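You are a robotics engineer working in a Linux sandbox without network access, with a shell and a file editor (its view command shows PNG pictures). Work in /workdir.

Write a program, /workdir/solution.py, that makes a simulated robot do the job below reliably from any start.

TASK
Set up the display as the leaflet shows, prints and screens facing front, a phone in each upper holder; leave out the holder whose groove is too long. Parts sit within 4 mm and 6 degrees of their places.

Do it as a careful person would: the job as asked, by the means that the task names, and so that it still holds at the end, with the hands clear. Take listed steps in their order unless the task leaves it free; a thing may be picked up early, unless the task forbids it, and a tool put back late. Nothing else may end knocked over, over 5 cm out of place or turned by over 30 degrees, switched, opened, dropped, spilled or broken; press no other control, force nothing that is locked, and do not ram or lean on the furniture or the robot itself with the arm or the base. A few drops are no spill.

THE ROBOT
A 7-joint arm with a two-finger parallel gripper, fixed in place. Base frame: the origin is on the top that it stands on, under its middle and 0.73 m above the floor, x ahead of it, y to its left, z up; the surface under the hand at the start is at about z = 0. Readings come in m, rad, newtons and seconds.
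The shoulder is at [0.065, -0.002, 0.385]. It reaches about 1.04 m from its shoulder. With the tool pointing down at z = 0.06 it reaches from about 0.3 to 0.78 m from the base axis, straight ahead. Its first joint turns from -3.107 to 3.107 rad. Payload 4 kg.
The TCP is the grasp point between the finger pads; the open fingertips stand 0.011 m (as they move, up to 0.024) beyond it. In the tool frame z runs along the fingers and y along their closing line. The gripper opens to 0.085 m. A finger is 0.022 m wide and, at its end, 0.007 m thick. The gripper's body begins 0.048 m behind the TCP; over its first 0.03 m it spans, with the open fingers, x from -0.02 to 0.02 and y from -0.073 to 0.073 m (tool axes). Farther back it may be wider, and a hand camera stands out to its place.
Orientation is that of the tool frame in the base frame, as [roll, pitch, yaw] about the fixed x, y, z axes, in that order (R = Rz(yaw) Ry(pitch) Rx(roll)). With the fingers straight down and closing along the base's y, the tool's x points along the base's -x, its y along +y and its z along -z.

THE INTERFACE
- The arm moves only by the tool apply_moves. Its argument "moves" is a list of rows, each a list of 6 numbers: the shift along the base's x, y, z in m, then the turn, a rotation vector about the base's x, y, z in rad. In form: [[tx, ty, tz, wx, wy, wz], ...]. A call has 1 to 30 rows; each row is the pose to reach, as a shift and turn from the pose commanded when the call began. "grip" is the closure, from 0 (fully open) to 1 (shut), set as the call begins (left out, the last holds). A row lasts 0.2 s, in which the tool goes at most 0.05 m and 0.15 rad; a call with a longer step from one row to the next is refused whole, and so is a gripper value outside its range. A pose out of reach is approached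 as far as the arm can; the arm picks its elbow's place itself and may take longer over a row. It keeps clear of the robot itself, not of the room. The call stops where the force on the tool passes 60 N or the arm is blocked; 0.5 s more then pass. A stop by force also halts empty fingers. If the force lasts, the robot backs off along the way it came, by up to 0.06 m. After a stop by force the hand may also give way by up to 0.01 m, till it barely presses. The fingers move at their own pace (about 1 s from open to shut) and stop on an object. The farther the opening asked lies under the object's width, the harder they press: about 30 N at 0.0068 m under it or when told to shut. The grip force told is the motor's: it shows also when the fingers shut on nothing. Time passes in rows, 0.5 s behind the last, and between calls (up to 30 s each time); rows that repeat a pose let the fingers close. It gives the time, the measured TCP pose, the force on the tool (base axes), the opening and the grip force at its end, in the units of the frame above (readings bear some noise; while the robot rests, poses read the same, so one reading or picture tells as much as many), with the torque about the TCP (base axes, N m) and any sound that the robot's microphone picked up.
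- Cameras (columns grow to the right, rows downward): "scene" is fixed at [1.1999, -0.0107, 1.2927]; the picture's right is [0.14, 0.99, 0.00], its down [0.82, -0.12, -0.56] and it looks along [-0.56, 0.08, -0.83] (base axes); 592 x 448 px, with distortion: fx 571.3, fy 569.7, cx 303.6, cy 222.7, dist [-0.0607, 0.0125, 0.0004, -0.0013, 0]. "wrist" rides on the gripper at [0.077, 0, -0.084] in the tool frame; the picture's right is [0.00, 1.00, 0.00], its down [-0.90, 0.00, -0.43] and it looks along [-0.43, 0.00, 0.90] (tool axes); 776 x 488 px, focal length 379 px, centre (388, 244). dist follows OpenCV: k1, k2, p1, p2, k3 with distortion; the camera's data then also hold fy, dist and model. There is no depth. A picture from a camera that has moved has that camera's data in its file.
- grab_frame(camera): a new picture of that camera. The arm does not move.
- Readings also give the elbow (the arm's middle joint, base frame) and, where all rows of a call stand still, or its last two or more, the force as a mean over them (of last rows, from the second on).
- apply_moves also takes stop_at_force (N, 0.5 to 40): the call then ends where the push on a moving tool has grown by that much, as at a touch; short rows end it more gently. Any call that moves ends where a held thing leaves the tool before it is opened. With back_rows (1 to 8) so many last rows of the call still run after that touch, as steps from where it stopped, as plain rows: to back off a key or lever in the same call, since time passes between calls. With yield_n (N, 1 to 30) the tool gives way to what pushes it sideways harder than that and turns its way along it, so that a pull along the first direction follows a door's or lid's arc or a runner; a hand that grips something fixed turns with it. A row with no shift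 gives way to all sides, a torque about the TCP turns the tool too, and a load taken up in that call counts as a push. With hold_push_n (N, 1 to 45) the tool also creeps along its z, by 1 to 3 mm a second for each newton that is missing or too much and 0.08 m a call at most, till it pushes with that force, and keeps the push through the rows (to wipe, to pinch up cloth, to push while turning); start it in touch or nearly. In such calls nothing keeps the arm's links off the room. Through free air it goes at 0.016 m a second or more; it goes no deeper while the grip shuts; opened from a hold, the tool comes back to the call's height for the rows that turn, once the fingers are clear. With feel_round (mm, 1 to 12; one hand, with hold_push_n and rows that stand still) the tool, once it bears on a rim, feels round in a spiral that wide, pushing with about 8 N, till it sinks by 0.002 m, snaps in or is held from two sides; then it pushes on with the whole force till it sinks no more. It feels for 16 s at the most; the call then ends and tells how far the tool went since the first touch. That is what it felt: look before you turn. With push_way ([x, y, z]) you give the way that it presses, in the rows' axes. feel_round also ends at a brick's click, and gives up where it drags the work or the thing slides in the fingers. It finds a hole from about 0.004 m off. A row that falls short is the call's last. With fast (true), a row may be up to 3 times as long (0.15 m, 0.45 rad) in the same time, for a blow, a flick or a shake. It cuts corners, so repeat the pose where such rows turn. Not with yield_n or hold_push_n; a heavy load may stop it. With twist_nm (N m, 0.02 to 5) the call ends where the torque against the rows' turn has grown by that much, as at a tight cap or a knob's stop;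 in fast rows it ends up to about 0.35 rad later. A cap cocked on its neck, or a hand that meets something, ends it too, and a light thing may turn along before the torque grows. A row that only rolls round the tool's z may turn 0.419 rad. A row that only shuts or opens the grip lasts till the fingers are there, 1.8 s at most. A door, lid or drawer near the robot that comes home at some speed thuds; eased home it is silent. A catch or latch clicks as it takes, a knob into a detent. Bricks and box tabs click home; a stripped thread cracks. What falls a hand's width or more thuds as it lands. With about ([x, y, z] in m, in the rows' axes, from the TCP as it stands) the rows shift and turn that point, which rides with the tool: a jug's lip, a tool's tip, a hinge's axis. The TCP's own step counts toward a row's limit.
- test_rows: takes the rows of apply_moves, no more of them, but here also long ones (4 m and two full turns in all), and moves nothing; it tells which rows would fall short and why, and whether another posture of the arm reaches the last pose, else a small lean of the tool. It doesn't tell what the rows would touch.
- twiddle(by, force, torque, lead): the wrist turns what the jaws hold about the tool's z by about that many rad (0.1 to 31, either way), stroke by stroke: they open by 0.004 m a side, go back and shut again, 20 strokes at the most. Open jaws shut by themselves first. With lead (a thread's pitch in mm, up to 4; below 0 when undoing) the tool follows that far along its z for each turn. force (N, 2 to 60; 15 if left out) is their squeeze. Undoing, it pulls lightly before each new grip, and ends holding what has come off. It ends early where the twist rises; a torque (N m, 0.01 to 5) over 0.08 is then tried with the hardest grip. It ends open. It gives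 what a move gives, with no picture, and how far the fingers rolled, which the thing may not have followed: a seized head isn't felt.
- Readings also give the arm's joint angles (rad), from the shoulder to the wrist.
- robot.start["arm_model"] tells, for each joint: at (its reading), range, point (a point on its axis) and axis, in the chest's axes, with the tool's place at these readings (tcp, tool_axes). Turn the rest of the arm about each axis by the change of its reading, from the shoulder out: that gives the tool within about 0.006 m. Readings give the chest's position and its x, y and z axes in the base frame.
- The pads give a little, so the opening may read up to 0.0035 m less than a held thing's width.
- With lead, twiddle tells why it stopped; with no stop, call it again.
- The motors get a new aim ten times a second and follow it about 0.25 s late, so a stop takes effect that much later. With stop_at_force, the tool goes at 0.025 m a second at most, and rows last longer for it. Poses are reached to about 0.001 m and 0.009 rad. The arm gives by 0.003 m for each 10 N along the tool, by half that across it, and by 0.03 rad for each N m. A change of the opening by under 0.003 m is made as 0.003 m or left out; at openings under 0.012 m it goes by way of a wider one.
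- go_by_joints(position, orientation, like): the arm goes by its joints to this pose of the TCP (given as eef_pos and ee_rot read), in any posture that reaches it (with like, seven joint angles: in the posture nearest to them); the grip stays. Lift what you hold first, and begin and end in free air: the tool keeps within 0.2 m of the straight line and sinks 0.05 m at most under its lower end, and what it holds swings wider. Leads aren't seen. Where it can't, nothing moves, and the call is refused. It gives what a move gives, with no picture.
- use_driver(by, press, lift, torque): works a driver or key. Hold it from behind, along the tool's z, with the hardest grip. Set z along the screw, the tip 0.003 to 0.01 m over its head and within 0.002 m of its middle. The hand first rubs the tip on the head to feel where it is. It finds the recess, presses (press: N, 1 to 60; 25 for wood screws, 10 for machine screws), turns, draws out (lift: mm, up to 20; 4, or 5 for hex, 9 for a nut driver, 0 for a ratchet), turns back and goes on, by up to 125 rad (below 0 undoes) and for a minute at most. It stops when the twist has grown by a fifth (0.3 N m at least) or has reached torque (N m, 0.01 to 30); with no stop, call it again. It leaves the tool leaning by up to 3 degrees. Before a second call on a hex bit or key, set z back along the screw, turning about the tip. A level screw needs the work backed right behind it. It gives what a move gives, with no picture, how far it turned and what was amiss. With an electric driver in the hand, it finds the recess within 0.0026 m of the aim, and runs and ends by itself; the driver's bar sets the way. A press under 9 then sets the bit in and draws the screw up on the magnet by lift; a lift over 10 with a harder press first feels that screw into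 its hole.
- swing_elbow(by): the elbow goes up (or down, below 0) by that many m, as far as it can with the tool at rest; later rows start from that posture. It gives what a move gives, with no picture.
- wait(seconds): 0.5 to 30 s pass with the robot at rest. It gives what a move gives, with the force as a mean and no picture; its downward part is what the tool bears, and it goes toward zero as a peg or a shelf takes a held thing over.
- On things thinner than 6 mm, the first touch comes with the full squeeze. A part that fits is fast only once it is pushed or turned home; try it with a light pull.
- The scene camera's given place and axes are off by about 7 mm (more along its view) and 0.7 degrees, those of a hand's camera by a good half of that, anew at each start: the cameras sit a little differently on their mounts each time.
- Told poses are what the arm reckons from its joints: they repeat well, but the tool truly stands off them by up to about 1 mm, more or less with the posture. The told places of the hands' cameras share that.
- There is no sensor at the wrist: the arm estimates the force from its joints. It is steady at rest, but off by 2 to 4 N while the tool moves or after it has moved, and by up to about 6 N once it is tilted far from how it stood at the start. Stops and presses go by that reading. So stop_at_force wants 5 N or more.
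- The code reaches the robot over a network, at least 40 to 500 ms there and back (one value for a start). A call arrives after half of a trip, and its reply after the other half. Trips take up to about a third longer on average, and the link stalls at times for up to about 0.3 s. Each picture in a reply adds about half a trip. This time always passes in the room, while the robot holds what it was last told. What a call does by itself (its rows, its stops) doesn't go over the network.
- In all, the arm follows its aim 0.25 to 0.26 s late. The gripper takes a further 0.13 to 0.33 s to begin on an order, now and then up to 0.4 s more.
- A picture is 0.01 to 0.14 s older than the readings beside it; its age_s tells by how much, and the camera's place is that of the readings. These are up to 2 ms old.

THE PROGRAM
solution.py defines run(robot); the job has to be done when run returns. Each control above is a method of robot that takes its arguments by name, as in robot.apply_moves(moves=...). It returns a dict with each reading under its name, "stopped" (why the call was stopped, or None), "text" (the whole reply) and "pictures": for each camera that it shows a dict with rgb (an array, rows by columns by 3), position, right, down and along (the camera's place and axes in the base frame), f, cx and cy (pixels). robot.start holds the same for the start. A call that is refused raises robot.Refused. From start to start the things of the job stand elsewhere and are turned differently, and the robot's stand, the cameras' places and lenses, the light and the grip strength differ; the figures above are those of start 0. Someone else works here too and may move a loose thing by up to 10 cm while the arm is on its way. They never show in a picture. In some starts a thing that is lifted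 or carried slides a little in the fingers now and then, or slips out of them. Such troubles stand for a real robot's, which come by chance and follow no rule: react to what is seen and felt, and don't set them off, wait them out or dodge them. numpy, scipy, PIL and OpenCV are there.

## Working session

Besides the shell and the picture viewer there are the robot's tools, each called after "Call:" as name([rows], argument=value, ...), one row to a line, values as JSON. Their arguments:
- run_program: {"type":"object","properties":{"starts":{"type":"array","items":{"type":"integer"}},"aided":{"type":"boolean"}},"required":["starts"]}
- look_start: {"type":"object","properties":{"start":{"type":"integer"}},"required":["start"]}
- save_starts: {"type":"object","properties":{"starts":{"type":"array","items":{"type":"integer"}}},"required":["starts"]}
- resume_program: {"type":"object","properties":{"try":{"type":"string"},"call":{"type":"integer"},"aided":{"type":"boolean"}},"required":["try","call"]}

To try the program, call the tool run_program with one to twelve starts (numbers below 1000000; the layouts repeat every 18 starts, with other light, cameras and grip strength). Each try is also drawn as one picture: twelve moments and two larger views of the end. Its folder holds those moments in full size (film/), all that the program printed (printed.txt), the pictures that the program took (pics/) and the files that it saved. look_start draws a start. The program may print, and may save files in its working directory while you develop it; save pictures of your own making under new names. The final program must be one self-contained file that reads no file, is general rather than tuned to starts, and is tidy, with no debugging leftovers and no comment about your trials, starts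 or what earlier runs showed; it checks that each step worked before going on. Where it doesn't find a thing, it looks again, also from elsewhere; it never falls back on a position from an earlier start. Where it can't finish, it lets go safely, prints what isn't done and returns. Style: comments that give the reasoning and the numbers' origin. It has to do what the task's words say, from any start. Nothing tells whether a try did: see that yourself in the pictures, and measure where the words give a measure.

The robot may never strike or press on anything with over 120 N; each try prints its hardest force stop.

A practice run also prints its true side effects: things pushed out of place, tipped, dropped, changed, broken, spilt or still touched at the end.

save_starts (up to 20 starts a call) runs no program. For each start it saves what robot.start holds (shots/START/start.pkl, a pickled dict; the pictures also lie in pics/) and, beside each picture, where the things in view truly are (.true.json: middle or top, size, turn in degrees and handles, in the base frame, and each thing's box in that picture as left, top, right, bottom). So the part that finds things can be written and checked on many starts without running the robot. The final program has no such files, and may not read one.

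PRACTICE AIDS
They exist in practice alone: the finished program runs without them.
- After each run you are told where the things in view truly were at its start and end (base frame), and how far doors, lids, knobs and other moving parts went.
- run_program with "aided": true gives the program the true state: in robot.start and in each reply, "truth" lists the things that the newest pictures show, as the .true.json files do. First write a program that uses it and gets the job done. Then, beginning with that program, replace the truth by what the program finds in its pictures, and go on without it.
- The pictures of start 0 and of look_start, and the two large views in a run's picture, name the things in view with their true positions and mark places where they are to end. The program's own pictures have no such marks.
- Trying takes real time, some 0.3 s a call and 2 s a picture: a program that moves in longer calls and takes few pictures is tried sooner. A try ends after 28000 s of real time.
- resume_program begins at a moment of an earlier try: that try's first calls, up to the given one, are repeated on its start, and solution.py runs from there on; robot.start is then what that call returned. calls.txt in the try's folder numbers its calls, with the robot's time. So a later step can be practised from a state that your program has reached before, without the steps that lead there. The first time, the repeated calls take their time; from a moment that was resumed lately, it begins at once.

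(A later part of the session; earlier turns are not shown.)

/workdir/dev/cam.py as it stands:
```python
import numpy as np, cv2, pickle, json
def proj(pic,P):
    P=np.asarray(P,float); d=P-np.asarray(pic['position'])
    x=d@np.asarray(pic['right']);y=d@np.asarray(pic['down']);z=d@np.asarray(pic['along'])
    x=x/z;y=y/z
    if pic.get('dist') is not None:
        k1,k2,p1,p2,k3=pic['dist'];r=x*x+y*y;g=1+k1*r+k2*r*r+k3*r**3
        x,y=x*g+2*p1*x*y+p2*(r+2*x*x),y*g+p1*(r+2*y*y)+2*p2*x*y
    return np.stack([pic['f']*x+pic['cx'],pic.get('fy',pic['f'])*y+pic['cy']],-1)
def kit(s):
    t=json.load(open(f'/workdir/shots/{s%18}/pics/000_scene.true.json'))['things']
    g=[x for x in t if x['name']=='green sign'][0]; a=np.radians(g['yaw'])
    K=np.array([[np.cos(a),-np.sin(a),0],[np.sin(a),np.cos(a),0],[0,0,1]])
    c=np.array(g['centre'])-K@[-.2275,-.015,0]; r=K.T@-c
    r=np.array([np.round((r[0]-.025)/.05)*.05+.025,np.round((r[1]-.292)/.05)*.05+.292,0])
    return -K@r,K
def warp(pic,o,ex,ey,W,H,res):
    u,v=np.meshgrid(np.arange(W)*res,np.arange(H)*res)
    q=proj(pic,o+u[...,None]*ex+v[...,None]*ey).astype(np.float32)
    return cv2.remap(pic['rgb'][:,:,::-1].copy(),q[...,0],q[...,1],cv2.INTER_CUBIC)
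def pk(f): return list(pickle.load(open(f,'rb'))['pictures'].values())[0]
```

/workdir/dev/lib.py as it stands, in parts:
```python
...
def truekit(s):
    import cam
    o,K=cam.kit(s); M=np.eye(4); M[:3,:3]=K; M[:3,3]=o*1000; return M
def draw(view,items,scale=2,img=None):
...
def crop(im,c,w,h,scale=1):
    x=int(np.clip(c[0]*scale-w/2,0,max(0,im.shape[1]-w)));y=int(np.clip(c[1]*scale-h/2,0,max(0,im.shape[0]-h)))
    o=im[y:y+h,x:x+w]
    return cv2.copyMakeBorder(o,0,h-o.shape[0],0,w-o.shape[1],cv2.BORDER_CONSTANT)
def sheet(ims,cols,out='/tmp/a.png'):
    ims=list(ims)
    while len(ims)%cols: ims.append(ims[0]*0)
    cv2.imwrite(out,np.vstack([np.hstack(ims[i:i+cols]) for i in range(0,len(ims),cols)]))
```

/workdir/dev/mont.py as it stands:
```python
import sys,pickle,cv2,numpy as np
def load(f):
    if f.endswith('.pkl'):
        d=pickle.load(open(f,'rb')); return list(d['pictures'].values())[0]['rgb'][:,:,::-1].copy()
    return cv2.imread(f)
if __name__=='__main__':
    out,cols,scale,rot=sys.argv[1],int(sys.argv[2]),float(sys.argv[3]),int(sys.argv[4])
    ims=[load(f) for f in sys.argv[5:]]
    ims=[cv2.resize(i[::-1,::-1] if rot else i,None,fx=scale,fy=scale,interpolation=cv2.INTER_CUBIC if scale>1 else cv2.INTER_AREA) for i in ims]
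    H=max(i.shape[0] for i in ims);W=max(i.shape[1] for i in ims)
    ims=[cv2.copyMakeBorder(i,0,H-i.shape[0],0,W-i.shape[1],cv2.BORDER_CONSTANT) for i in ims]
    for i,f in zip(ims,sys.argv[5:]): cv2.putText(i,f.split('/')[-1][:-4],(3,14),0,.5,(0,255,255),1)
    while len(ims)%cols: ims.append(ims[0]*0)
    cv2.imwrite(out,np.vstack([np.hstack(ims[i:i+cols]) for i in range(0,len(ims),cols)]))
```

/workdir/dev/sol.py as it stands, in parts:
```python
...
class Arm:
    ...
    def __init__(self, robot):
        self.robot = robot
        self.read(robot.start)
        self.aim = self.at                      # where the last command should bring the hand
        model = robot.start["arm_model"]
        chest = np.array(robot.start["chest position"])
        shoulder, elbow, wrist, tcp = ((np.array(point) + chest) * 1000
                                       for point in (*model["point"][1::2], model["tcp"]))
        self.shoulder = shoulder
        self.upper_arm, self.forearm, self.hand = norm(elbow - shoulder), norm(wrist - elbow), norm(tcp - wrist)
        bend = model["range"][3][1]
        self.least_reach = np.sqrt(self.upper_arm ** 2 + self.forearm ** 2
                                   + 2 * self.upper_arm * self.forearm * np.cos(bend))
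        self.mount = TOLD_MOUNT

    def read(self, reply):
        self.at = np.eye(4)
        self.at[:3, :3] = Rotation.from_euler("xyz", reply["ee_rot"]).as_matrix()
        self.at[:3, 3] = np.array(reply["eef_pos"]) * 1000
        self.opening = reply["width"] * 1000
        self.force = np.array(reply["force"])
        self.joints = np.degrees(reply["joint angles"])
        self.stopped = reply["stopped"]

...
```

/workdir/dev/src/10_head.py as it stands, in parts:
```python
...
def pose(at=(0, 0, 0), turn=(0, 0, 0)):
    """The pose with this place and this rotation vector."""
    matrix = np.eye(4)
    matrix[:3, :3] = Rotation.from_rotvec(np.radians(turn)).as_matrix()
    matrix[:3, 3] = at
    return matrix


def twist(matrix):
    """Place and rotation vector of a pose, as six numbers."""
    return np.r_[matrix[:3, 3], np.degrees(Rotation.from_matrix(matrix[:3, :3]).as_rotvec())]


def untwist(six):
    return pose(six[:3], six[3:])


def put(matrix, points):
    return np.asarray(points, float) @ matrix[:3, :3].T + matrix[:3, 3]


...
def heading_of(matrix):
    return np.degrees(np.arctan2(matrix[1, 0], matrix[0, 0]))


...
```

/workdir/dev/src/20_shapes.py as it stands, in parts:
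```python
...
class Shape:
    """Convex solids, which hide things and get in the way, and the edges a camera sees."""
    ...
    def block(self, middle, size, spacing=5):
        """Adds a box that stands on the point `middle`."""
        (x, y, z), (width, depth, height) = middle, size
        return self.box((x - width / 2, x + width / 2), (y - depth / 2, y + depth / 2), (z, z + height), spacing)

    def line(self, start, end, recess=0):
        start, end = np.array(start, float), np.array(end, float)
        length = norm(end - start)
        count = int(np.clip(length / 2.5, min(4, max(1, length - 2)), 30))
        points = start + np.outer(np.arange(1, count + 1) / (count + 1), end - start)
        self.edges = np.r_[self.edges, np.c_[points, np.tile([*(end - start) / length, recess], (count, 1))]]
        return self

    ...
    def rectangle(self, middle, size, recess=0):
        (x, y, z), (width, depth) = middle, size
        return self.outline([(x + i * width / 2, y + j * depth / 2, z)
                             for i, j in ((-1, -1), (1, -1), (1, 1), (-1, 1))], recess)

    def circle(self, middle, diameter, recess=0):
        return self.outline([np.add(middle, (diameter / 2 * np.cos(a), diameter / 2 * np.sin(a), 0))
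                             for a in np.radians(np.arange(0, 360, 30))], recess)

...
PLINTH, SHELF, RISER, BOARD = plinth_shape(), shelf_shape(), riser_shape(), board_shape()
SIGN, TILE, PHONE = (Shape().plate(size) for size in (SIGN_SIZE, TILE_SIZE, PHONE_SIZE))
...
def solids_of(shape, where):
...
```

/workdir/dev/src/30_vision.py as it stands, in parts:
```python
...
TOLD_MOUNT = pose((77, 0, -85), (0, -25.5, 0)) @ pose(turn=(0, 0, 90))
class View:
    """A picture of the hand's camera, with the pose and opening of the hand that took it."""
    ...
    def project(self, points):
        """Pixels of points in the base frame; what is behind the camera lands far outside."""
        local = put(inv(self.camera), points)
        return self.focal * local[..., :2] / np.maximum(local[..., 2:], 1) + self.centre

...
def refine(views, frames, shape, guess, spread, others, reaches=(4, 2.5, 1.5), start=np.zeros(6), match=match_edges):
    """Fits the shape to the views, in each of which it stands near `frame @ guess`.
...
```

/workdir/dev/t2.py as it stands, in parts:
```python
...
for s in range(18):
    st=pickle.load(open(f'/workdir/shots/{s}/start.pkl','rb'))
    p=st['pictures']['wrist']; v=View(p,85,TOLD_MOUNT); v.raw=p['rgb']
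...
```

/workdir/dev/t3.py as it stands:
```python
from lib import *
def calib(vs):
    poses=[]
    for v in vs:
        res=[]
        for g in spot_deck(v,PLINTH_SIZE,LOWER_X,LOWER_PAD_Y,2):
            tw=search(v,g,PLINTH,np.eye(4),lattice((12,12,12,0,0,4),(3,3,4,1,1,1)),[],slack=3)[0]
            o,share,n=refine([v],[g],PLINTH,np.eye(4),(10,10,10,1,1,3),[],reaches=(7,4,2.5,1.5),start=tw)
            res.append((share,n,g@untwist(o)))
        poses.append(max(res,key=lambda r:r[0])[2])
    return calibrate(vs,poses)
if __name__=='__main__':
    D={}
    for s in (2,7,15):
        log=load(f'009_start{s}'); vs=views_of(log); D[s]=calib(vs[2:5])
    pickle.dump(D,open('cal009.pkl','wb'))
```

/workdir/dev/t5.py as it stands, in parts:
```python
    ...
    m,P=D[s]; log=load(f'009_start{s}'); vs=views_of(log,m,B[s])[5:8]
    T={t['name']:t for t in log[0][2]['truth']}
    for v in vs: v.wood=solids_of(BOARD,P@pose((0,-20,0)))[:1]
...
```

View /tmp/a.png

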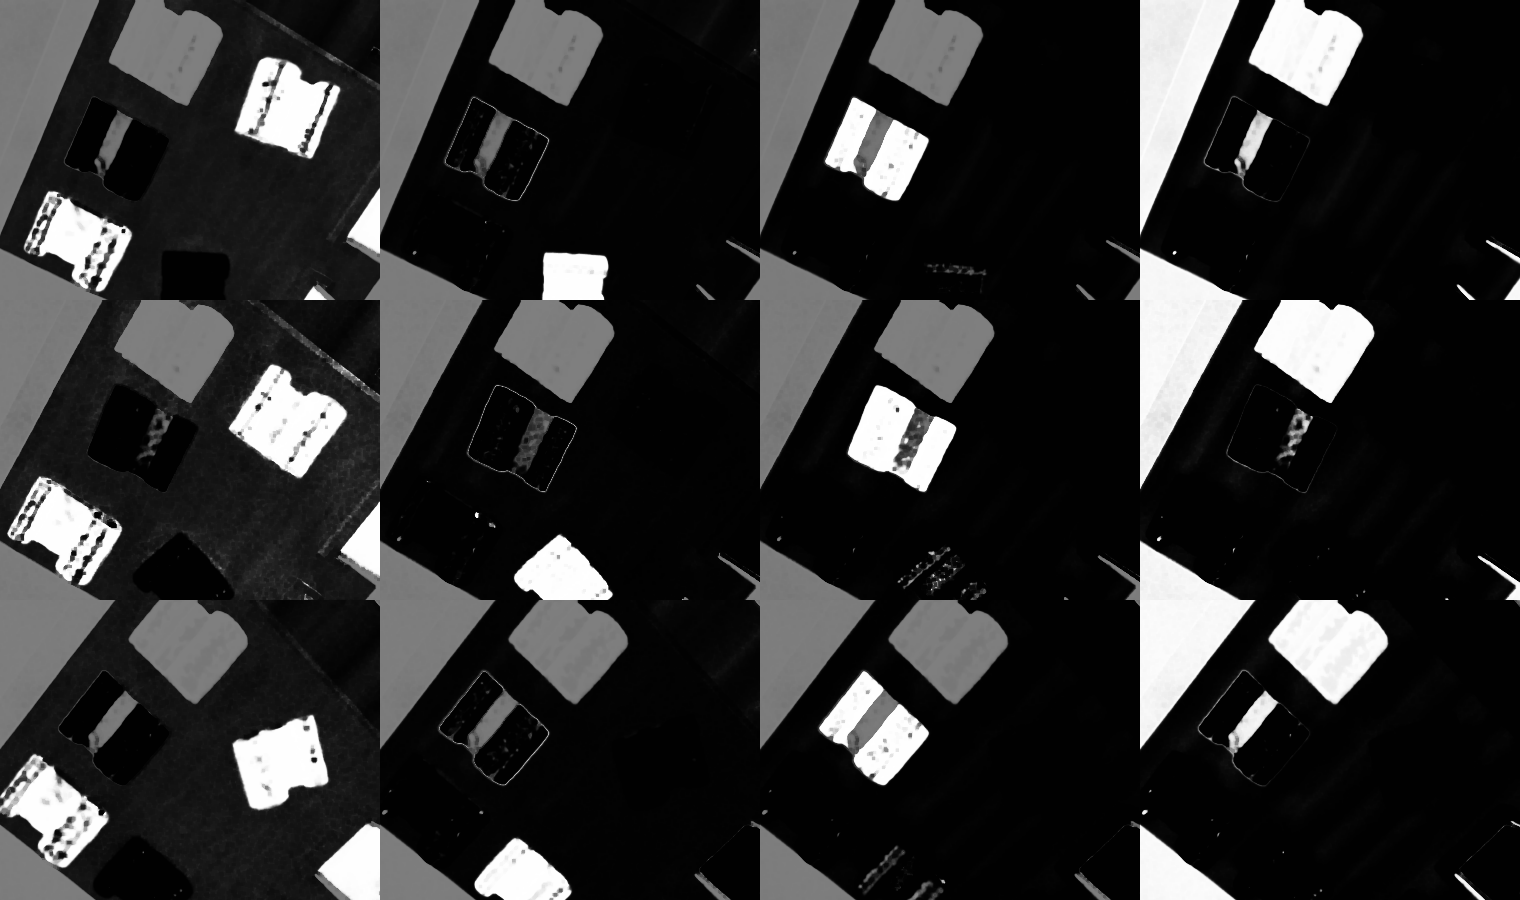

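```bash
cd /workdir/dev; sed -i "s/T={t\['name'\]:t for t in log\[0\]\[2\]\['truth'\]}/T={t['name']:t for e in log for t in (e[2].get('truth') or [])}/" t5.py; python3 t5.py | sed 's/np.float64//g'
```

```text
2 yellow [ 1.89 -2.37 -0.74] 0.78 [(13979, 'n', (0.63), 0), (13974, 'n', (0.64), 0), (12147, 'n', (0.53), -179), (11807, 'L', (0.49), 0), (11796, 'L', (0.49), 0), (10158, 'L', (0.48), -179)] 0.5
2 yellow [ 0.03  0.66 -0.08] 0.5 [(12577, 'L', (0.63), 0), (11400, 'L', (0.46), 179), (11388, 'L', (0.46), 179), (10683, 'n', (0.46), 0), (9868, 'n', (0.38), -179), (9842, 'n', (0.4), -178)] 1.0
2 red [-0.76  1.08  0.36] 0.88 [(17310, 'n', (0.88), 0), (16261, 'n', (0.62), 179), (16261, 'n', (0.62), 179)] 0.3
2 purple [-0.69  1.59 -0.18] 0.8 [(15910, 'n', (0.96), 0), (14728, 'n', (0.58), 179), (14728, 'n', (0.58), 179)] 0.3
2 white [-0.55  1.66 -0.55] 0.9 [(18251, 'n', (0.96), 0), (16247, 'n', (0.62), -179), (16245, 'n', (0.62), -179)] 0.3
7 yellow [-0.52  0.44 -0.24] 0.86 [(16929, 'n', (0.7), 0), (15460, 'n', (0.57), -179), (15455, 'n', (0.57), -179), (14510, 'L', (0.26), -168), (14407, 'L', (0.52), 0), (13829, 'L', (0.42), -179)] 0.5
7 yellow [ 0.65 -0.71 -0.31] 0.6 [(15671, 'L', (0.74), 0), (14360, 'L', (0.52), 179), (14357, 'L', (0.51), 179), (13470, 'n', (0.59), 0), (12716, 'n', (0.48), 179), (12704, 'n', (0.49), 179)] 1.1
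7 red [ 0.79  0.37 -1.16] 0.89 [(18500, 'n', (0.81), 0), (17274, 'n', (0.49), -179), (17218, 'n', (0.49), -179)] 0.3
7 purple [ 0.1   0.05 -0.61] 0.79 [(16310, 'n', (0.95), 0), (15120, 'n', (0.63), 179), (15120, 'n', (0.63), 179)] 0.3
7 white [ 0.21  0.21 -0.55] 0.9 [(18829, 'n', (0.92), 0), (16849, 'n', (0.64), -179), (16846, 'n', (0.64), -179)] 0.2
15 yellow [ 0.42  0.26 -0.19] 0.8 [(14016, 'n', (0.64), 0), (12380, 'n', (0.46), -179), (12380, 'n', (0.46), -179), (11861, 'L', (0.55), 0), (11852, 'L', (0.55), 0), (10264, 'L', (0.43), -179)] 0.5
15 yellow [0.63 0.05 0.37] 0.37 [(9262, 'L', (0.64), 0), (8393, 'L', (0.33), 179), (8327, 'L', (0.31), 179), (8029, 'n', (0.49), 0), (7647, 'n', (0.35), -178), (7646, 'n', (0.33), -179)] 1.0
15 red [ 0.23  0.11 -0.1 ] 0.87 [(18544, 'n', (0.71), 0), (17192, 'n', (0.53), 179), (17183, 'n', (0.53), 179)] 0.3
15 purple [ 1.21 -0.41  0.54] 0.76 [(15461, 'n', (0.89), 0), (14125, 'n', (0.52), 179), (14119, 'n', (0.51), 179)] 0.3
15 white [ 1.12 -1.41  0.06] 0.89 [(17964, 'n', (0.94), 0), (15989, 'n', (0.65), -179), (15958, 'n', (0.66), -179)] 0.3
```

View /tmp/a.png

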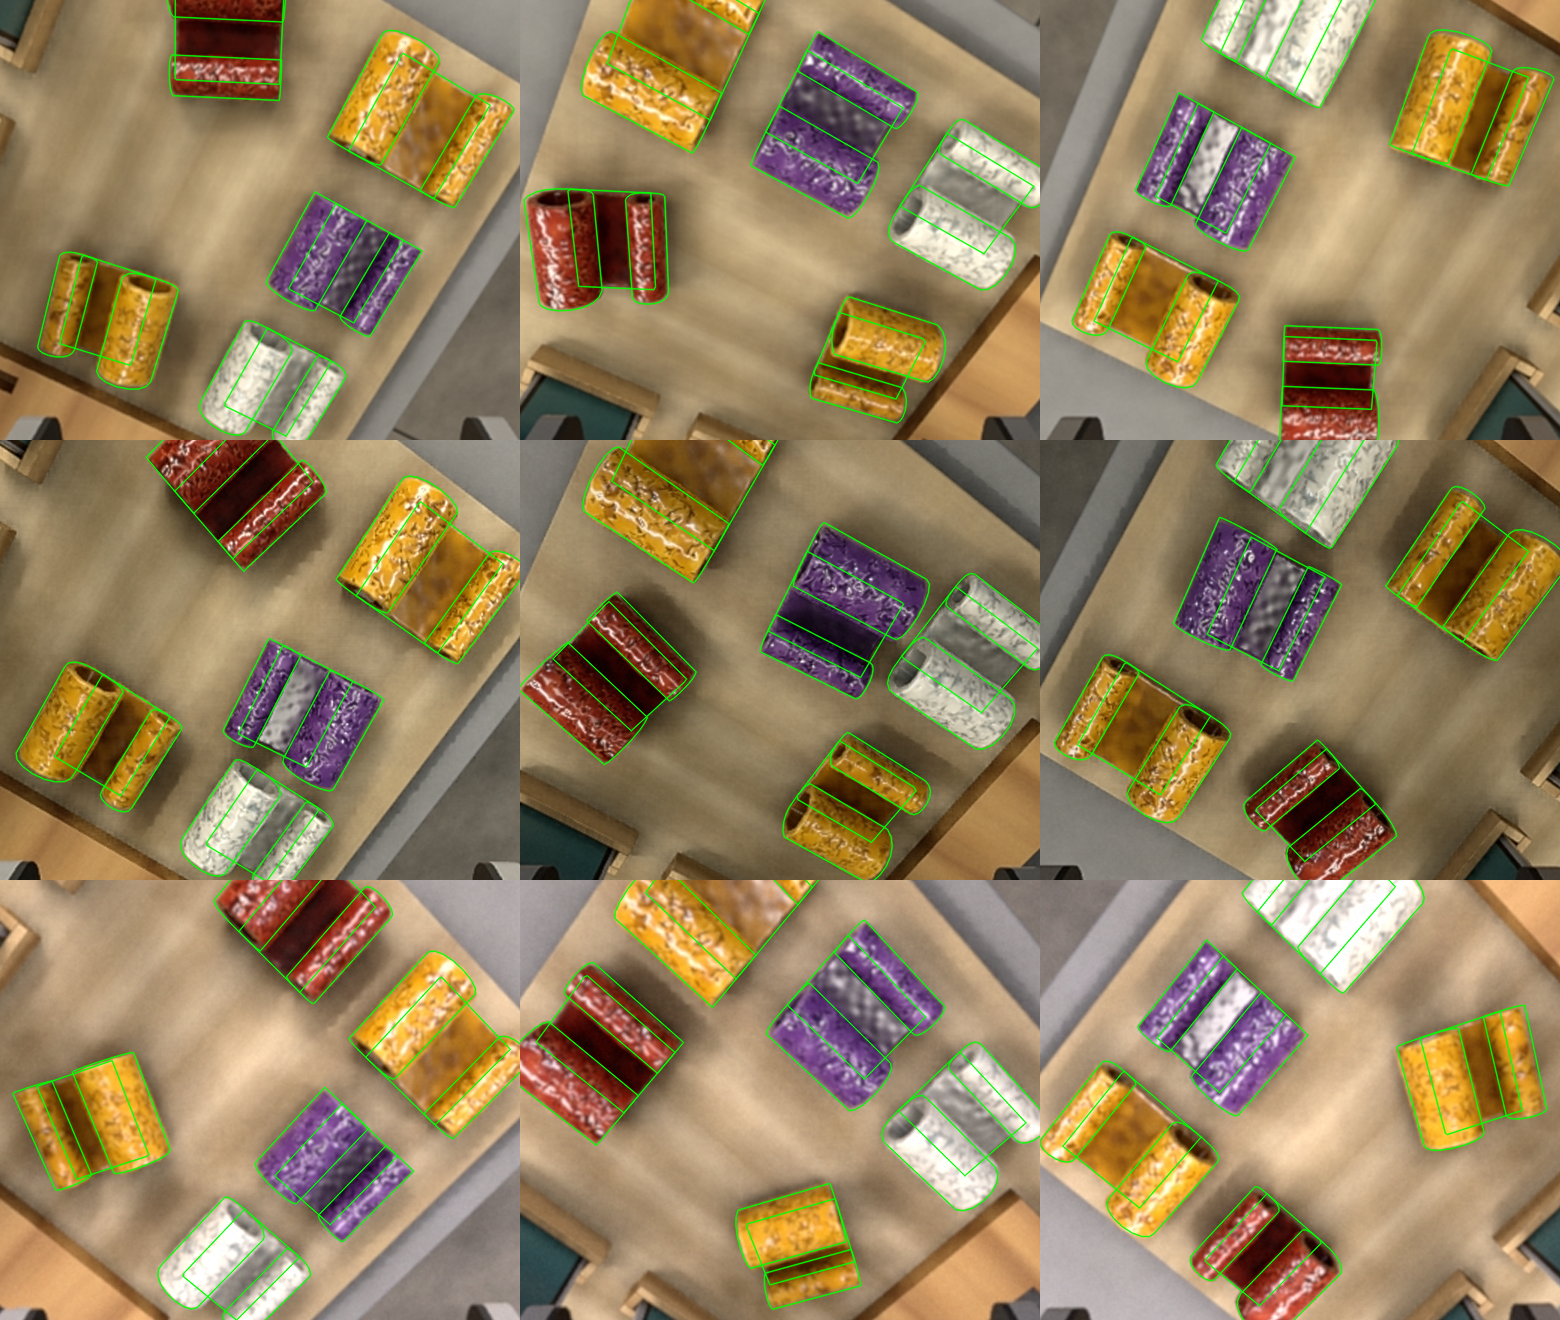

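```bash
cd /workdir/dev; ls ../runs/005_start0/*.pkl ../runs/006_start0/*.pkl | xargs -n1 basename | tr '\n' ' '; python3 -c "
import pickle; m=pickle.load(open('mounts.pkl','rb')); print(m)"; python3 mont.py /tmp/a.png 4 0.5 0 ../runs/005_start0/*.pkl
```

```text
hold_0.pkl hold_90.pkl hold_m90.pkl hold_side.pkl hold_top.pkl ph_0.pkl ph_m90.pkl plinth_90.pkl plinth_top.pkl riser_0.pkl riser_90.pkl shelf_0.pkl shelf_top.pkl sign_m90.pkl tile_0.pkl tile_90.pkl tile_m90.pkl h_roll-120.pkl h_roll-180.pkl h_roll-60.pkl h_roll0.pkl p_roll-120.pkl p_roll-180.pkl p_roll-60.pkl p_roll0.pkl p_roll60.pkl p_t0.pkl p_t1.pkl p_t2.pkl p_t3.pkl p_t4.pkl s_roll-120.pkl s_roll-180.pkl s_roll-60.pkl s_roll0.pkl s_t0.pkl s_t1.pkl {0: array([ 4.85160414e-03,  3.28308107e-04, -1.11094908e-03,  3.89407344e-03,
        1.95077808e-03,  5.52798218e-05,  1.21571425e-03, -5.32582974e-07]), 1: array([-2.43314982e-03,  1.86790009e-03, -8.57263009e-03, -3.95255324e-03,
        2.95943809e-03,  1.25908885e-04,  9.46875393e-04,  1.48777013e-07])}
```

View /tmp/a.png

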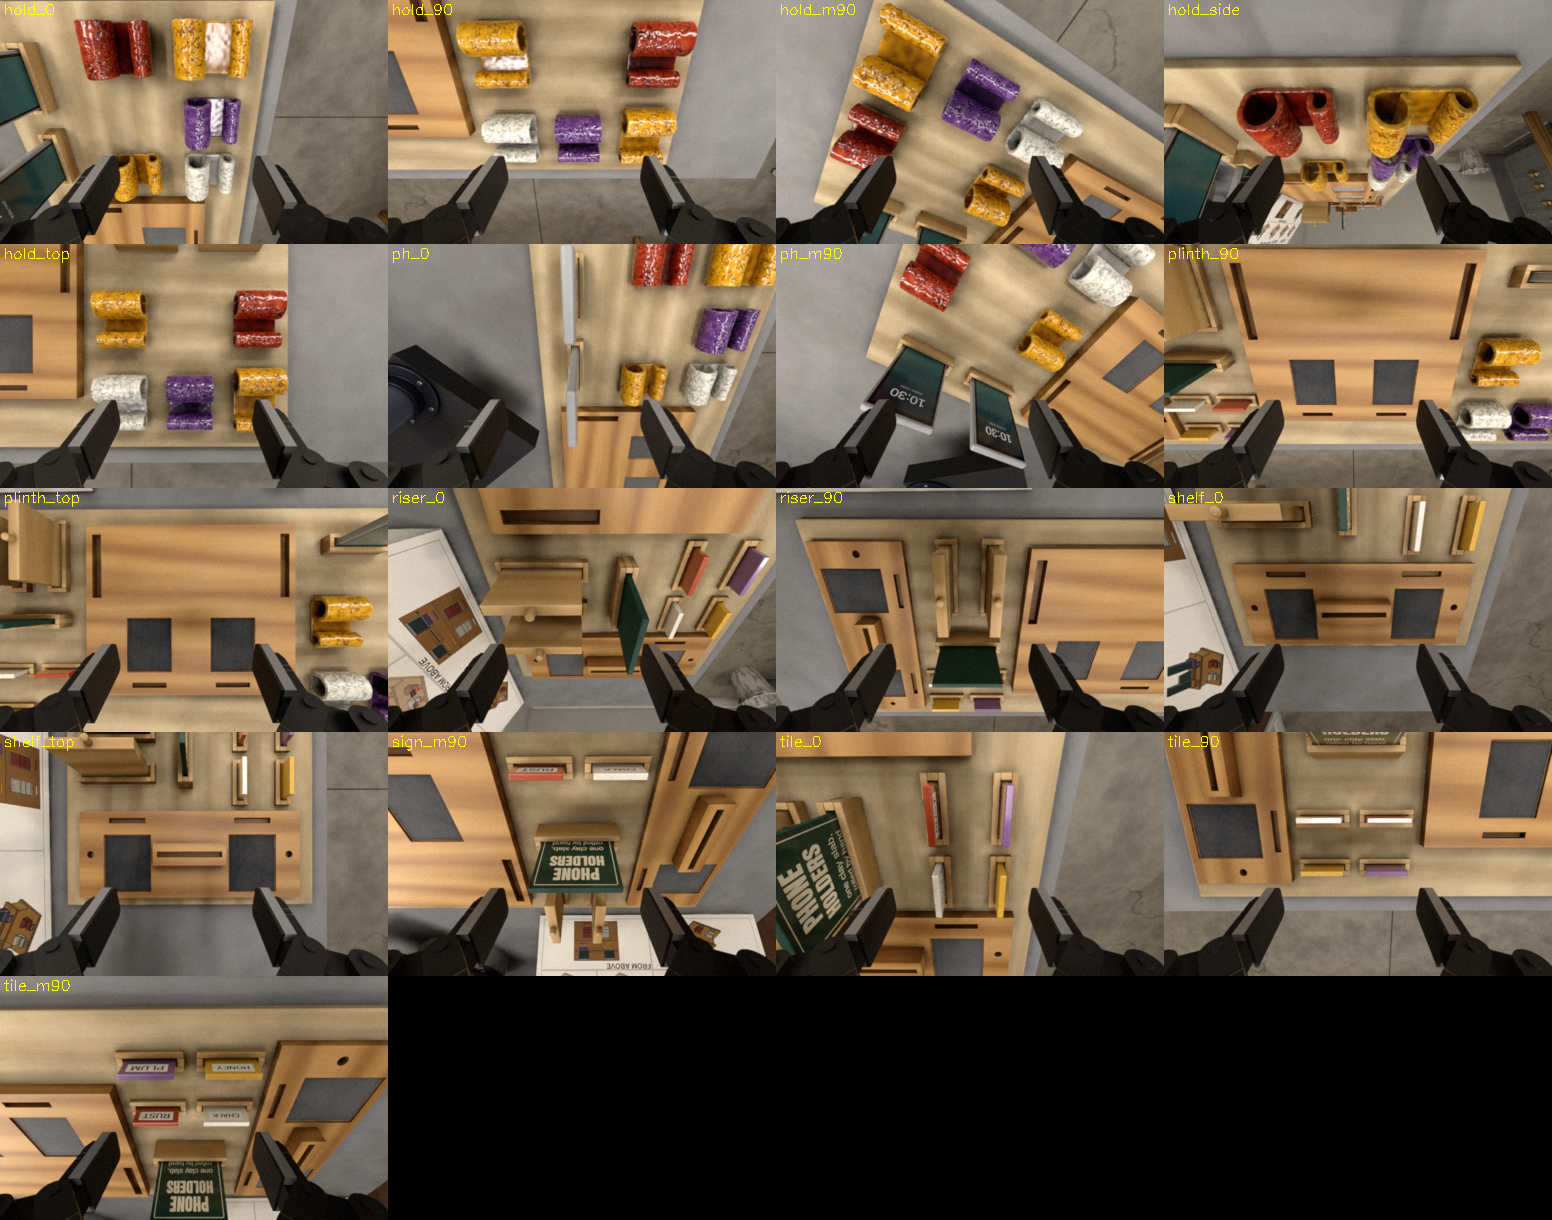

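```bash
cd /workdir/dev; cat > t6.py <<'EOF'
from lib import *
from t3 import calib
import cam
def V(f,m=TOLD_MOUNT):
    p=cam.pk(f); v=View(p,85,m); v.raw=p['rgb']; return v
import os
if not os.path.exists('cal0.pkl'):
    pickle.dump(calib([V(f'../runs/006_start0/p_roll{r}.pkl') for r in (-180,-120,-60,0,60)]),open('cal0.pkl','wb'))
m,P=pickle.load(open('cal0.pkl','rb'))
def wire(v,solids,im,scale,col):
    for s in solids:
        n=len(s.corners)//2; px=(v.project(s.corners)+.5)*scale-.5
        for i in range(n):
            for a,b in ((i,(i+1)%n),(n+i,n+(i+1)%n),(i,n+i)):
                cv2.line(im,tuple(np.round(px[a]*16).astype(int)),tuple(np.round(px[b]*16).astype(int)),col,1,cv2.LINE_AA,4)
if __name__=='__main__':
    print(twist(inv(TOLD_MOUNT)@m),twist(P))
    ims=[]
    for f,c in (('riser_0',(-225,80,50)),('riser_90',(-225,80,40)),('sign_m90',(-228,-40,50)),('tile_m90',(-230,-110,20)),('ph_m90',(300,95,70)),('tile_0',(-230,-110,20))):
        v=V(f'../runs/005_start0/{f}.pkl',m)
        items=[(RISER,P@pose((x,80,0)),(0,255,0)) for x in (-255,-197)]+[(SIGN,P@pose((-227.5,-15,0)),(0,255,0))]+[(TILE,P@pose((x,y,0)),(0,255,0)) for x in(-267.5,-192.5) for y in (-90,-150)]+[(PHONE,P@pose((x,95,0)),(0,255,0)) for x in (240,355)]
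        im=draw(v,items,2.2)
        wire(v,solids_of(BOARD,P@pose((0,-20,0))),im,2.2,(255,0,0))
        ims.append(crop(im,v.project(put(P,c)),760,620,2.2))
    sheet(ims,2)
EOF
python3 t6.py
```

```text
[ 4.96  0.18 -0.87  0.21  0.1  -0.01] [330.16 223.76  12.    -0.     0.   135.09]
```

View /tmp/a.png

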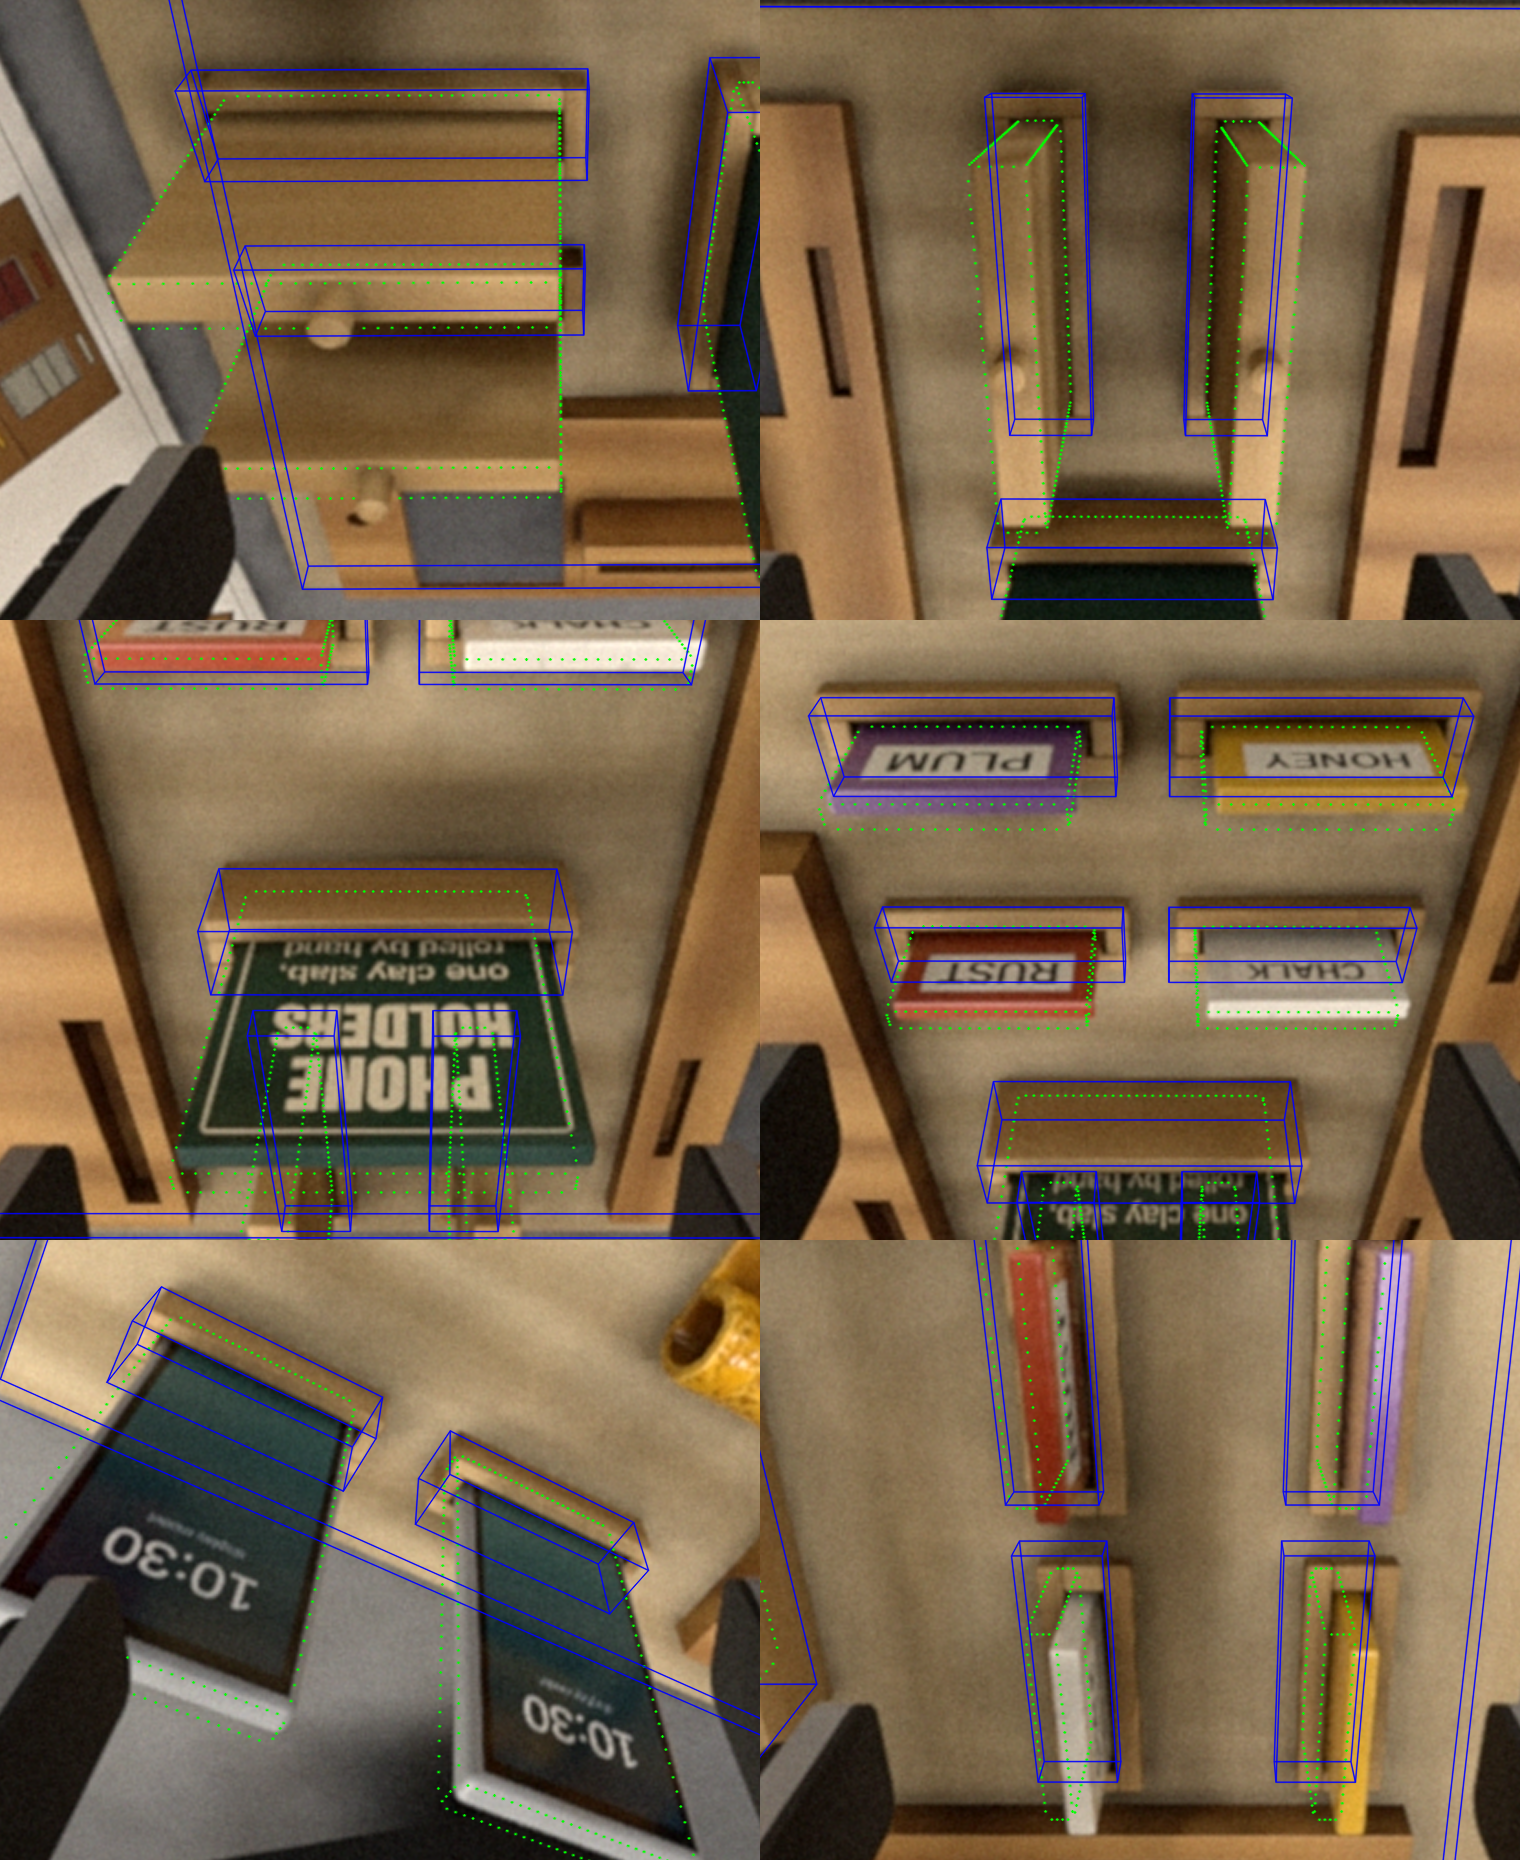

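```bash
cd /workdir/dev; cat > t7.py <<'EOF'
from t6 import *
vs=[V(f'../runs/005_start0/{f}.pkl',m) for f in ('riser_0','riser_90','plinth_top','shelf_top')]
top=Shape().block((0,0,0),(12,90,78)).rectangle((0,0,78),(12,90))
for x in (-255,-197):
    W=P@pose((x,80,0))
    o,sh,n=refine(vs,[W]*4,top,np.eye(4),(3,3,5,.01,.01,2),[]); print(o,sh,n)
    peg=Shape().circle((0,0,89),8); W=W@untwist(o*[1,1,0,1,1,1])
    for d in (7,8,9):
        peg=Shape().circle((0,0,89),d)
        print(d,refine(vs[:2],[W]*2,peg,np.eye(4),(3,3,5,.01,.01,.01),[],(3,2,1.2)))
ims=[]
for v in vs[:2]:
    W=P@pose((-197,80,0)); im=draw(v,[(top,W,(0,255,0)),(Shape().circle((0,0,89),8),W,(0,0,255))],8)
    ims.append(crop(im,v.project(put(W,(0,0,84))),500,500,8))
v=V('../runs/005_start0/ph_m90.pkl',m); ims.append(crop(draw(v,[],3),v.project(put(P,(240,95,110))),500,500,3))
v=V('../runs/005_start0/ph_0.pkl',m); ims.append(crop(draw(v,[(PHONE,P@pose((x,95,0)),(0,255,0)) for x in (240,355)],3),v.project(put(P,(300,95,140))),500,500,3))
sheet(ims,4)
EOF
python3 t7.py
```

```text
[ 0.33  0.63 -0.08  0.    0.   -0.  ] 0.9238578680203046 197
7 (array([ 0.81,  0.48, -0.5 , -0.  ,  0.  , -0.  ]), np.float64(0.5454545454545454), 22)
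8 (array([ 0.04,  0.24, -1.08, -0.  , -0.  ,  0.  ]), np.float64(0.7727272727272727), 22)
9 (array([-0.21, -0.1 , -0.75, -0.  , -0.  ,  0.  ]), np.float64(0.5), 22)
[ 0.25  0.04  0.26 -0.    0.   -0.08] 0.9656862745098039 204
7 (array([ 0.59,  0.08,  0.61, -0.  ,  0.  ,  0.  ]), np.float64(0.5), 24)
8 (array([-0.22,  0.63, -1.06, -0.  ,  0.  ,  0.  ]), np.float64(0.75), 24)
9 (array([-0.04,  0.27, -1.12, -0.  , -0.  , -0.  ]), np.float64(0.5833333333333334), 24)
```

View /tmp/a.png

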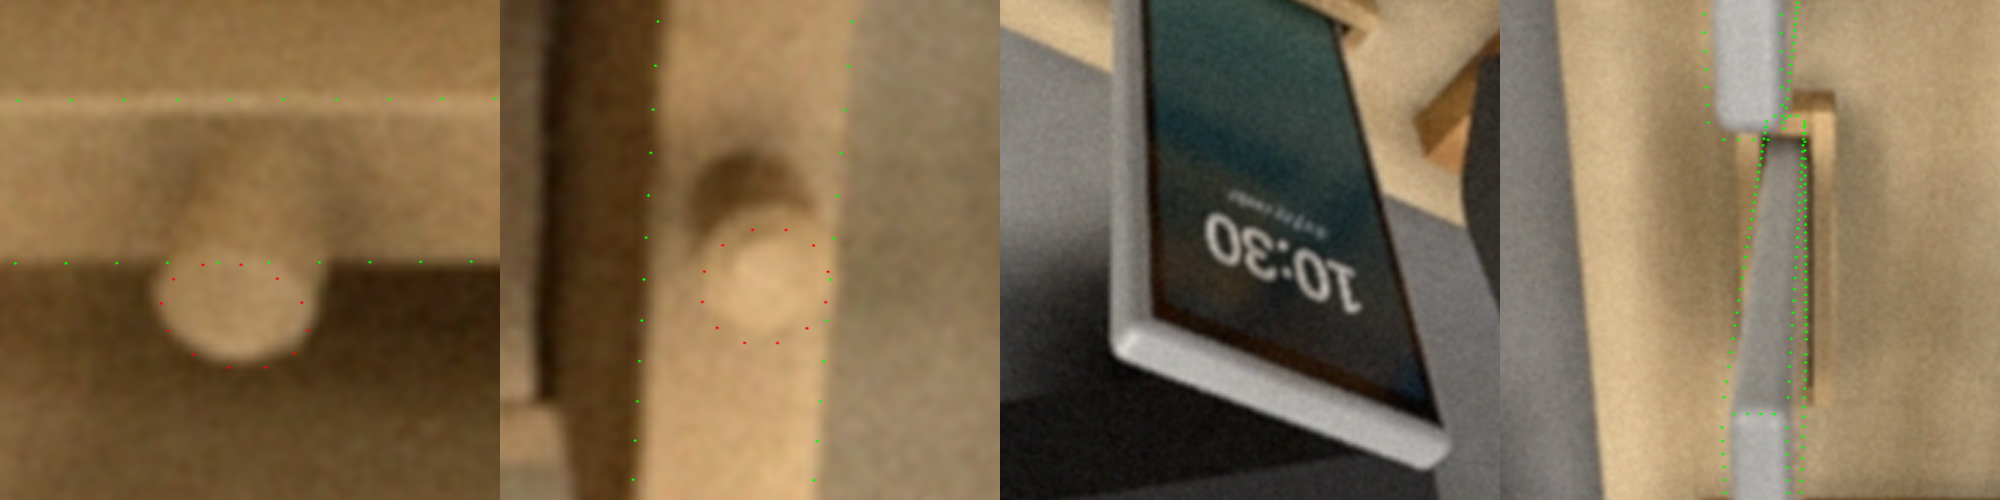

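```bash
cd /workdir/dev; python3 - <<'EOF'
from lib import *
for s in range(18):
    K=truekit(s); st=pickle.load(open(f'/workdir/shots/{s}/start.pkl','rb'))
    print(s,round(heading_of(K)),put(inv(K),(65,-2,385))[:2].round(),np.array(st['eef_pos'])*1000,np.degrees(st['joint angles']).round(), sorted(st.keys()) if s==0 else '')
print(np.degrees(st['arm_model']['range']).round().tolist())
log=load('008_start17') if 0 else None
EOF
cat ../runs/008_start17/printed.txt | head -40
```

```text
0 135 [ 28. 347.] [190.2 418.6 349.5] [ 69.  21.  -5.  92.   2.  68. 105.] ['arm_model', 'chest axes', 'chest position', 'clock', 'ee_rot', 'eef_pos', 'elbow', 'force', 'grip_force', 'joint angles', 'pictures', 'stopped', 'text', 'width', 'wrist_torque']
1 135 [-22. 297.] [250.  459.5 280.8] [ 62.  32.  -9.  87.   6.  61. 108.] 
2 135 [ 78. 347.] [498.  215.9 346.5] [  5.  32. -36.  81.  19.  73. 138.] 
3 135 [-22. 297.] [309.6 335.8 325. ] [ 48.  20.  -7.  98.   3.  62. 124.] 
4 90 [ 73. 227.] [ 516.5 -168.9  333.5] [   5.   31.   41.   85.  -21.   72. -142.] 
5 90 [ 23. 227.] [459.2 194.3 359. ] [ -1.  26. -39.  89.  17.  72. 138.] 
6 135 [ 28. 347.] [ 500.2 -167.   312.7] [   4.   30.   39.   91.  -20.   67. -141.] 
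7 135 [ 28. 347.] [173.4 400.4 299.6] [ 68.  21.  -8. 101.   3.  58. 103.] 
8 135 [ 28. 347.] [537.   83.8 283.7] [-21.  41. -54.  88.  35.  69. 141.] 
9 90 [123. 227.] [ 442.2 -315.9  361.6] [ -31.   28.   14.   79.   -7.   74. -135.] 
10 135 [-72. 347.] [543.6   1.8 273. ] [-32.  43. -57.  89.  38.  68. 148.] 
11 90 [123. 377.] [ 374.9 -392.9  322.1] [ -49.   30.    4.   82.   -2.   68. -127.] 
12 135 [ 28. 297.] [448.8 197.1 329.1] [  2.  26. -36.  94.  16.  66. 138.] 
13 135 [ 28. 347.] [565.5  62.2 276.9] [-23.  45. -55.  83.  38.  71. 143.] 
14 135 [-22. 297.] [513.7 292.2 272.6] [ 23.  39. -17.  78.  12.  65. 138.] 
15 90 [ 23. 227.] [540.9  59.8 334.8] [-24.  38. -55.  83.  31.  75. 147.] 
16 135 [-22. 297.] [555.4 -44.  291.8] [  26.   39.   54.   87.  -32.   70. -147.] 
17 90 [123. 227.] [554.4 -75.9 265.4] [  19.   39.   47.   89.  -30.   65. -146.] 
[[-175.0, 175.0], [-126.0, 126.0], [-175.0, 175.0], [2.0, 145.0], [-175.0, 175.0], [-117.0, 117.0], [-175.0, 175.0]]
go [ 0.39 -0.13  0.3 ] [-0. -0. -0.] [ 0.41  1.36  2.23  1.99 -1.06  2.05 -3.06] None
go [ 0.34 -0.12  0.06] [-0. -0. -0.] [ 0.45  1.67  1.64  2.36 -1.59  1.69 -2.93] None
go [ 0.34 -0.12  0.05] [-0. -0.  0.] [ 0.45  1.68  1.63  2.36 -1.61  1.68 -2.93] None
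go [ 0.34 -0.12  0.05] [-0. -0.  0.] [ 0.45  1.68  1.63  2.36 -1.61  1.68 -2.93] None
go [ 0.34 -0.12  0.05] [-0. -0.  0.] [ 0.45  1.68  1.62  2.36 -1.61  1.68 -2.93] None
go [ 0.34 -0.12  0.05] [-0.   -0.    0.01] [ 0.45  1.68  1.62  2.36 -1.61  1.68 -2.93] None
go [ 0.34 -0.12  0.06] [-0. -0. -0.] [ 0.45  1.66  1.64  2.36 -1.59  1.68 -2.93] None
go [ 0.34 -0.12  0.04] [-0.   -0.    0.01] [ 0.45  1.67  1.62  2.36 -1.61  1.68 -2.93] stopped in row 12: the force on the tool changed by as much as was asked; the commanded pose now lies on the row's line, as far along as the tool got
go [ 0.34 -0.12  0.04] [-0.   -0.    0.01] [ 0.45  1.67  1.62  2.36 -1.61  1.68 -2.93] None
go [ 0.34 -0.12  0.06] [-0.   -0.    0.01] [ 0.45  1.65  1.65  2.36 -1.57  1.68 -2.92] None
```

```bash
cd /workdir/dev; python3 - <<'EOF'
from lib import *
for s in (2,15):
    log=load(f'009_start{s}')
    for n,kw,r in log:
        if 'joint angles' in r: print(s,n,len(kw.get('moves',[])),round(r['clock'],1),np.degrees(r['joint angles']).round(),(np.array(r['elbow'])*1e3).round())
print(log[1][2]['text'])
EOF
```

```text
2 start 0 0.0 [  5.  32. -36.  81.  19.  73. 138.] [277.  11. 745.]
2 apply_moves 26 6.0 [ 18.  16. -10.  93.   3.  80.  20.] [173.  31. 789.]
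2 apply_moves 6 8.2 [21. 14. -7. 96.  2. 80. -1.] [160.  32. 792.]
2 apply_moves 8 11.5 [ 9. 14.  1. 96. -0. 80.  2.] [163.  11. 793.]
2 apply_moves 26 18.5 [  43.   16.    5.   93.    6.   77. -104.] [151.  77. 788.]
2 apply_moves 11 21.7 [  48.   27.    7.  107.    7.   51. -124.] [193. 140. 759.]
2 apply_moves 26 28.7 [ 14.  25. -25. 113.  15.  45. -14.] [232.  35. 767.]
2 apply_moves 3 30.5 [ 16.  29. -23. 116.  17.  38. -17.] [257.  49. 754.]
2 apply_moves 26 37.4 [-15.  41. -58. 106.  30.  57.  83.] [321. -78. 706.]
2 apply_moves 3 38.9 [-16.  42. -60. 105.  31.  58.  87.] [324. -84. 702.]
2 apply_moves 21 45.0 [ 29.  45. -59.  91.  31.  64.  70.] [321. 137. 685.]
2 apply_moves 24 51.4 [ 53.  36. -30.  91.  20.  59. -16.] [210. 192. 728.]
2 apply_moves 24 58.1 [  80.   31.   -2.   93.   13.   58. -107.] [101. 213. 746.]
2 apply_moves 26 65.0 [ 30.  37.  -2.  71.   6.  73. -43.] [281. 124. 721.]
2 apply_moves 19 69.8 [-5. 45. -3. 56.  3. 79. -1.] [353. -33. 685.]
15 start 0 0.0 [-24.  38. -55.  83.  31.  75. 147.] [ 288. -112.  721.]
15 apply_moves 26 5.8 [-12.  19. -26.  92.   7.  79.  32.] [187. -34. 785.]
15 apply_moves 9 8.2 [ -8.  15. -18.  96.   4.  80.  -4.] [166. -20. 791.]
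15 apply_moves 4 9.7 [ -6.  15. -19.  96.   5.  80.  -5.] [166. -16. 792.]
15 apply_moves 26 15.7 [   4.    3.   -6.  115.    9.   69. -129.] [ 79.  -4. 805.]
15 apply_moves 6 17.5 [   3.   15.   -7.  128.   14.   44. -137.] [170.   1. 791.]
15 apply_moves 26 23.4 [-32.  12. -30. 134.  11.  37. -17.] [128. -50. 797.]
15 apply_moves 4 24.8 [-28.  18. -27. 137.  17.  28. -18.] [170. -66. 785.]
15 apply_moves 26 30.8 [-67.  27. -62. 127.  22.  45.  87.] [ 125. -177.  761.]
15 apply_moves 4 32.1 [-69.  29. -65. 127.  24.  46.  93.] [ 122. -192.  754.]
15 apply_moves 25 37.9 [ -7.  38. -60. 103.  27.  58.  72.] [313. -40. 719.]
15 apply_moves 24 43.4 [ 22.  28. -29. 104.  17.  52. -15.] [244.  66. 758.]
15 apply_moves 24 49.0 [  52.   24.   -2.  105.   13.   54. -109.] [171. 132. 769.]
15 apply_moves 26 55.2 [ -9.  25.   7.  92.   1.  64. -38.] [235. -33. 766.]
15 apply_moves 17 59.2 [-48.  28.  12.  86.  -6.  66.   5.] [ 191. -154.  754.]
clock: 5.8
eef_pos: [0.4324, 0.0448, 0.3801]
ee_rot: [-3.052, 0.103, 0.817]
force: [0.2, -0.7, 1.0]
wrist_torque: [0.21, 0.01, 0.39]
width: 0.0851
grip_force: 0.1
joint angles: [-0.215, 0.325, -0.449, 1.599, 0.124, 1.386, 0.56]
elbow: [0.187, -0.0341, 0.7852]
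joints allow a turn about the tool's z of: [3.84, -3.491]
chest position: [0.0, -0.0, 0.3848]
chest axes: [[1.0, 0.0, 0.0], [0.0, 1.0, 0.0], [0.0, 0.0, 1.0]]
```

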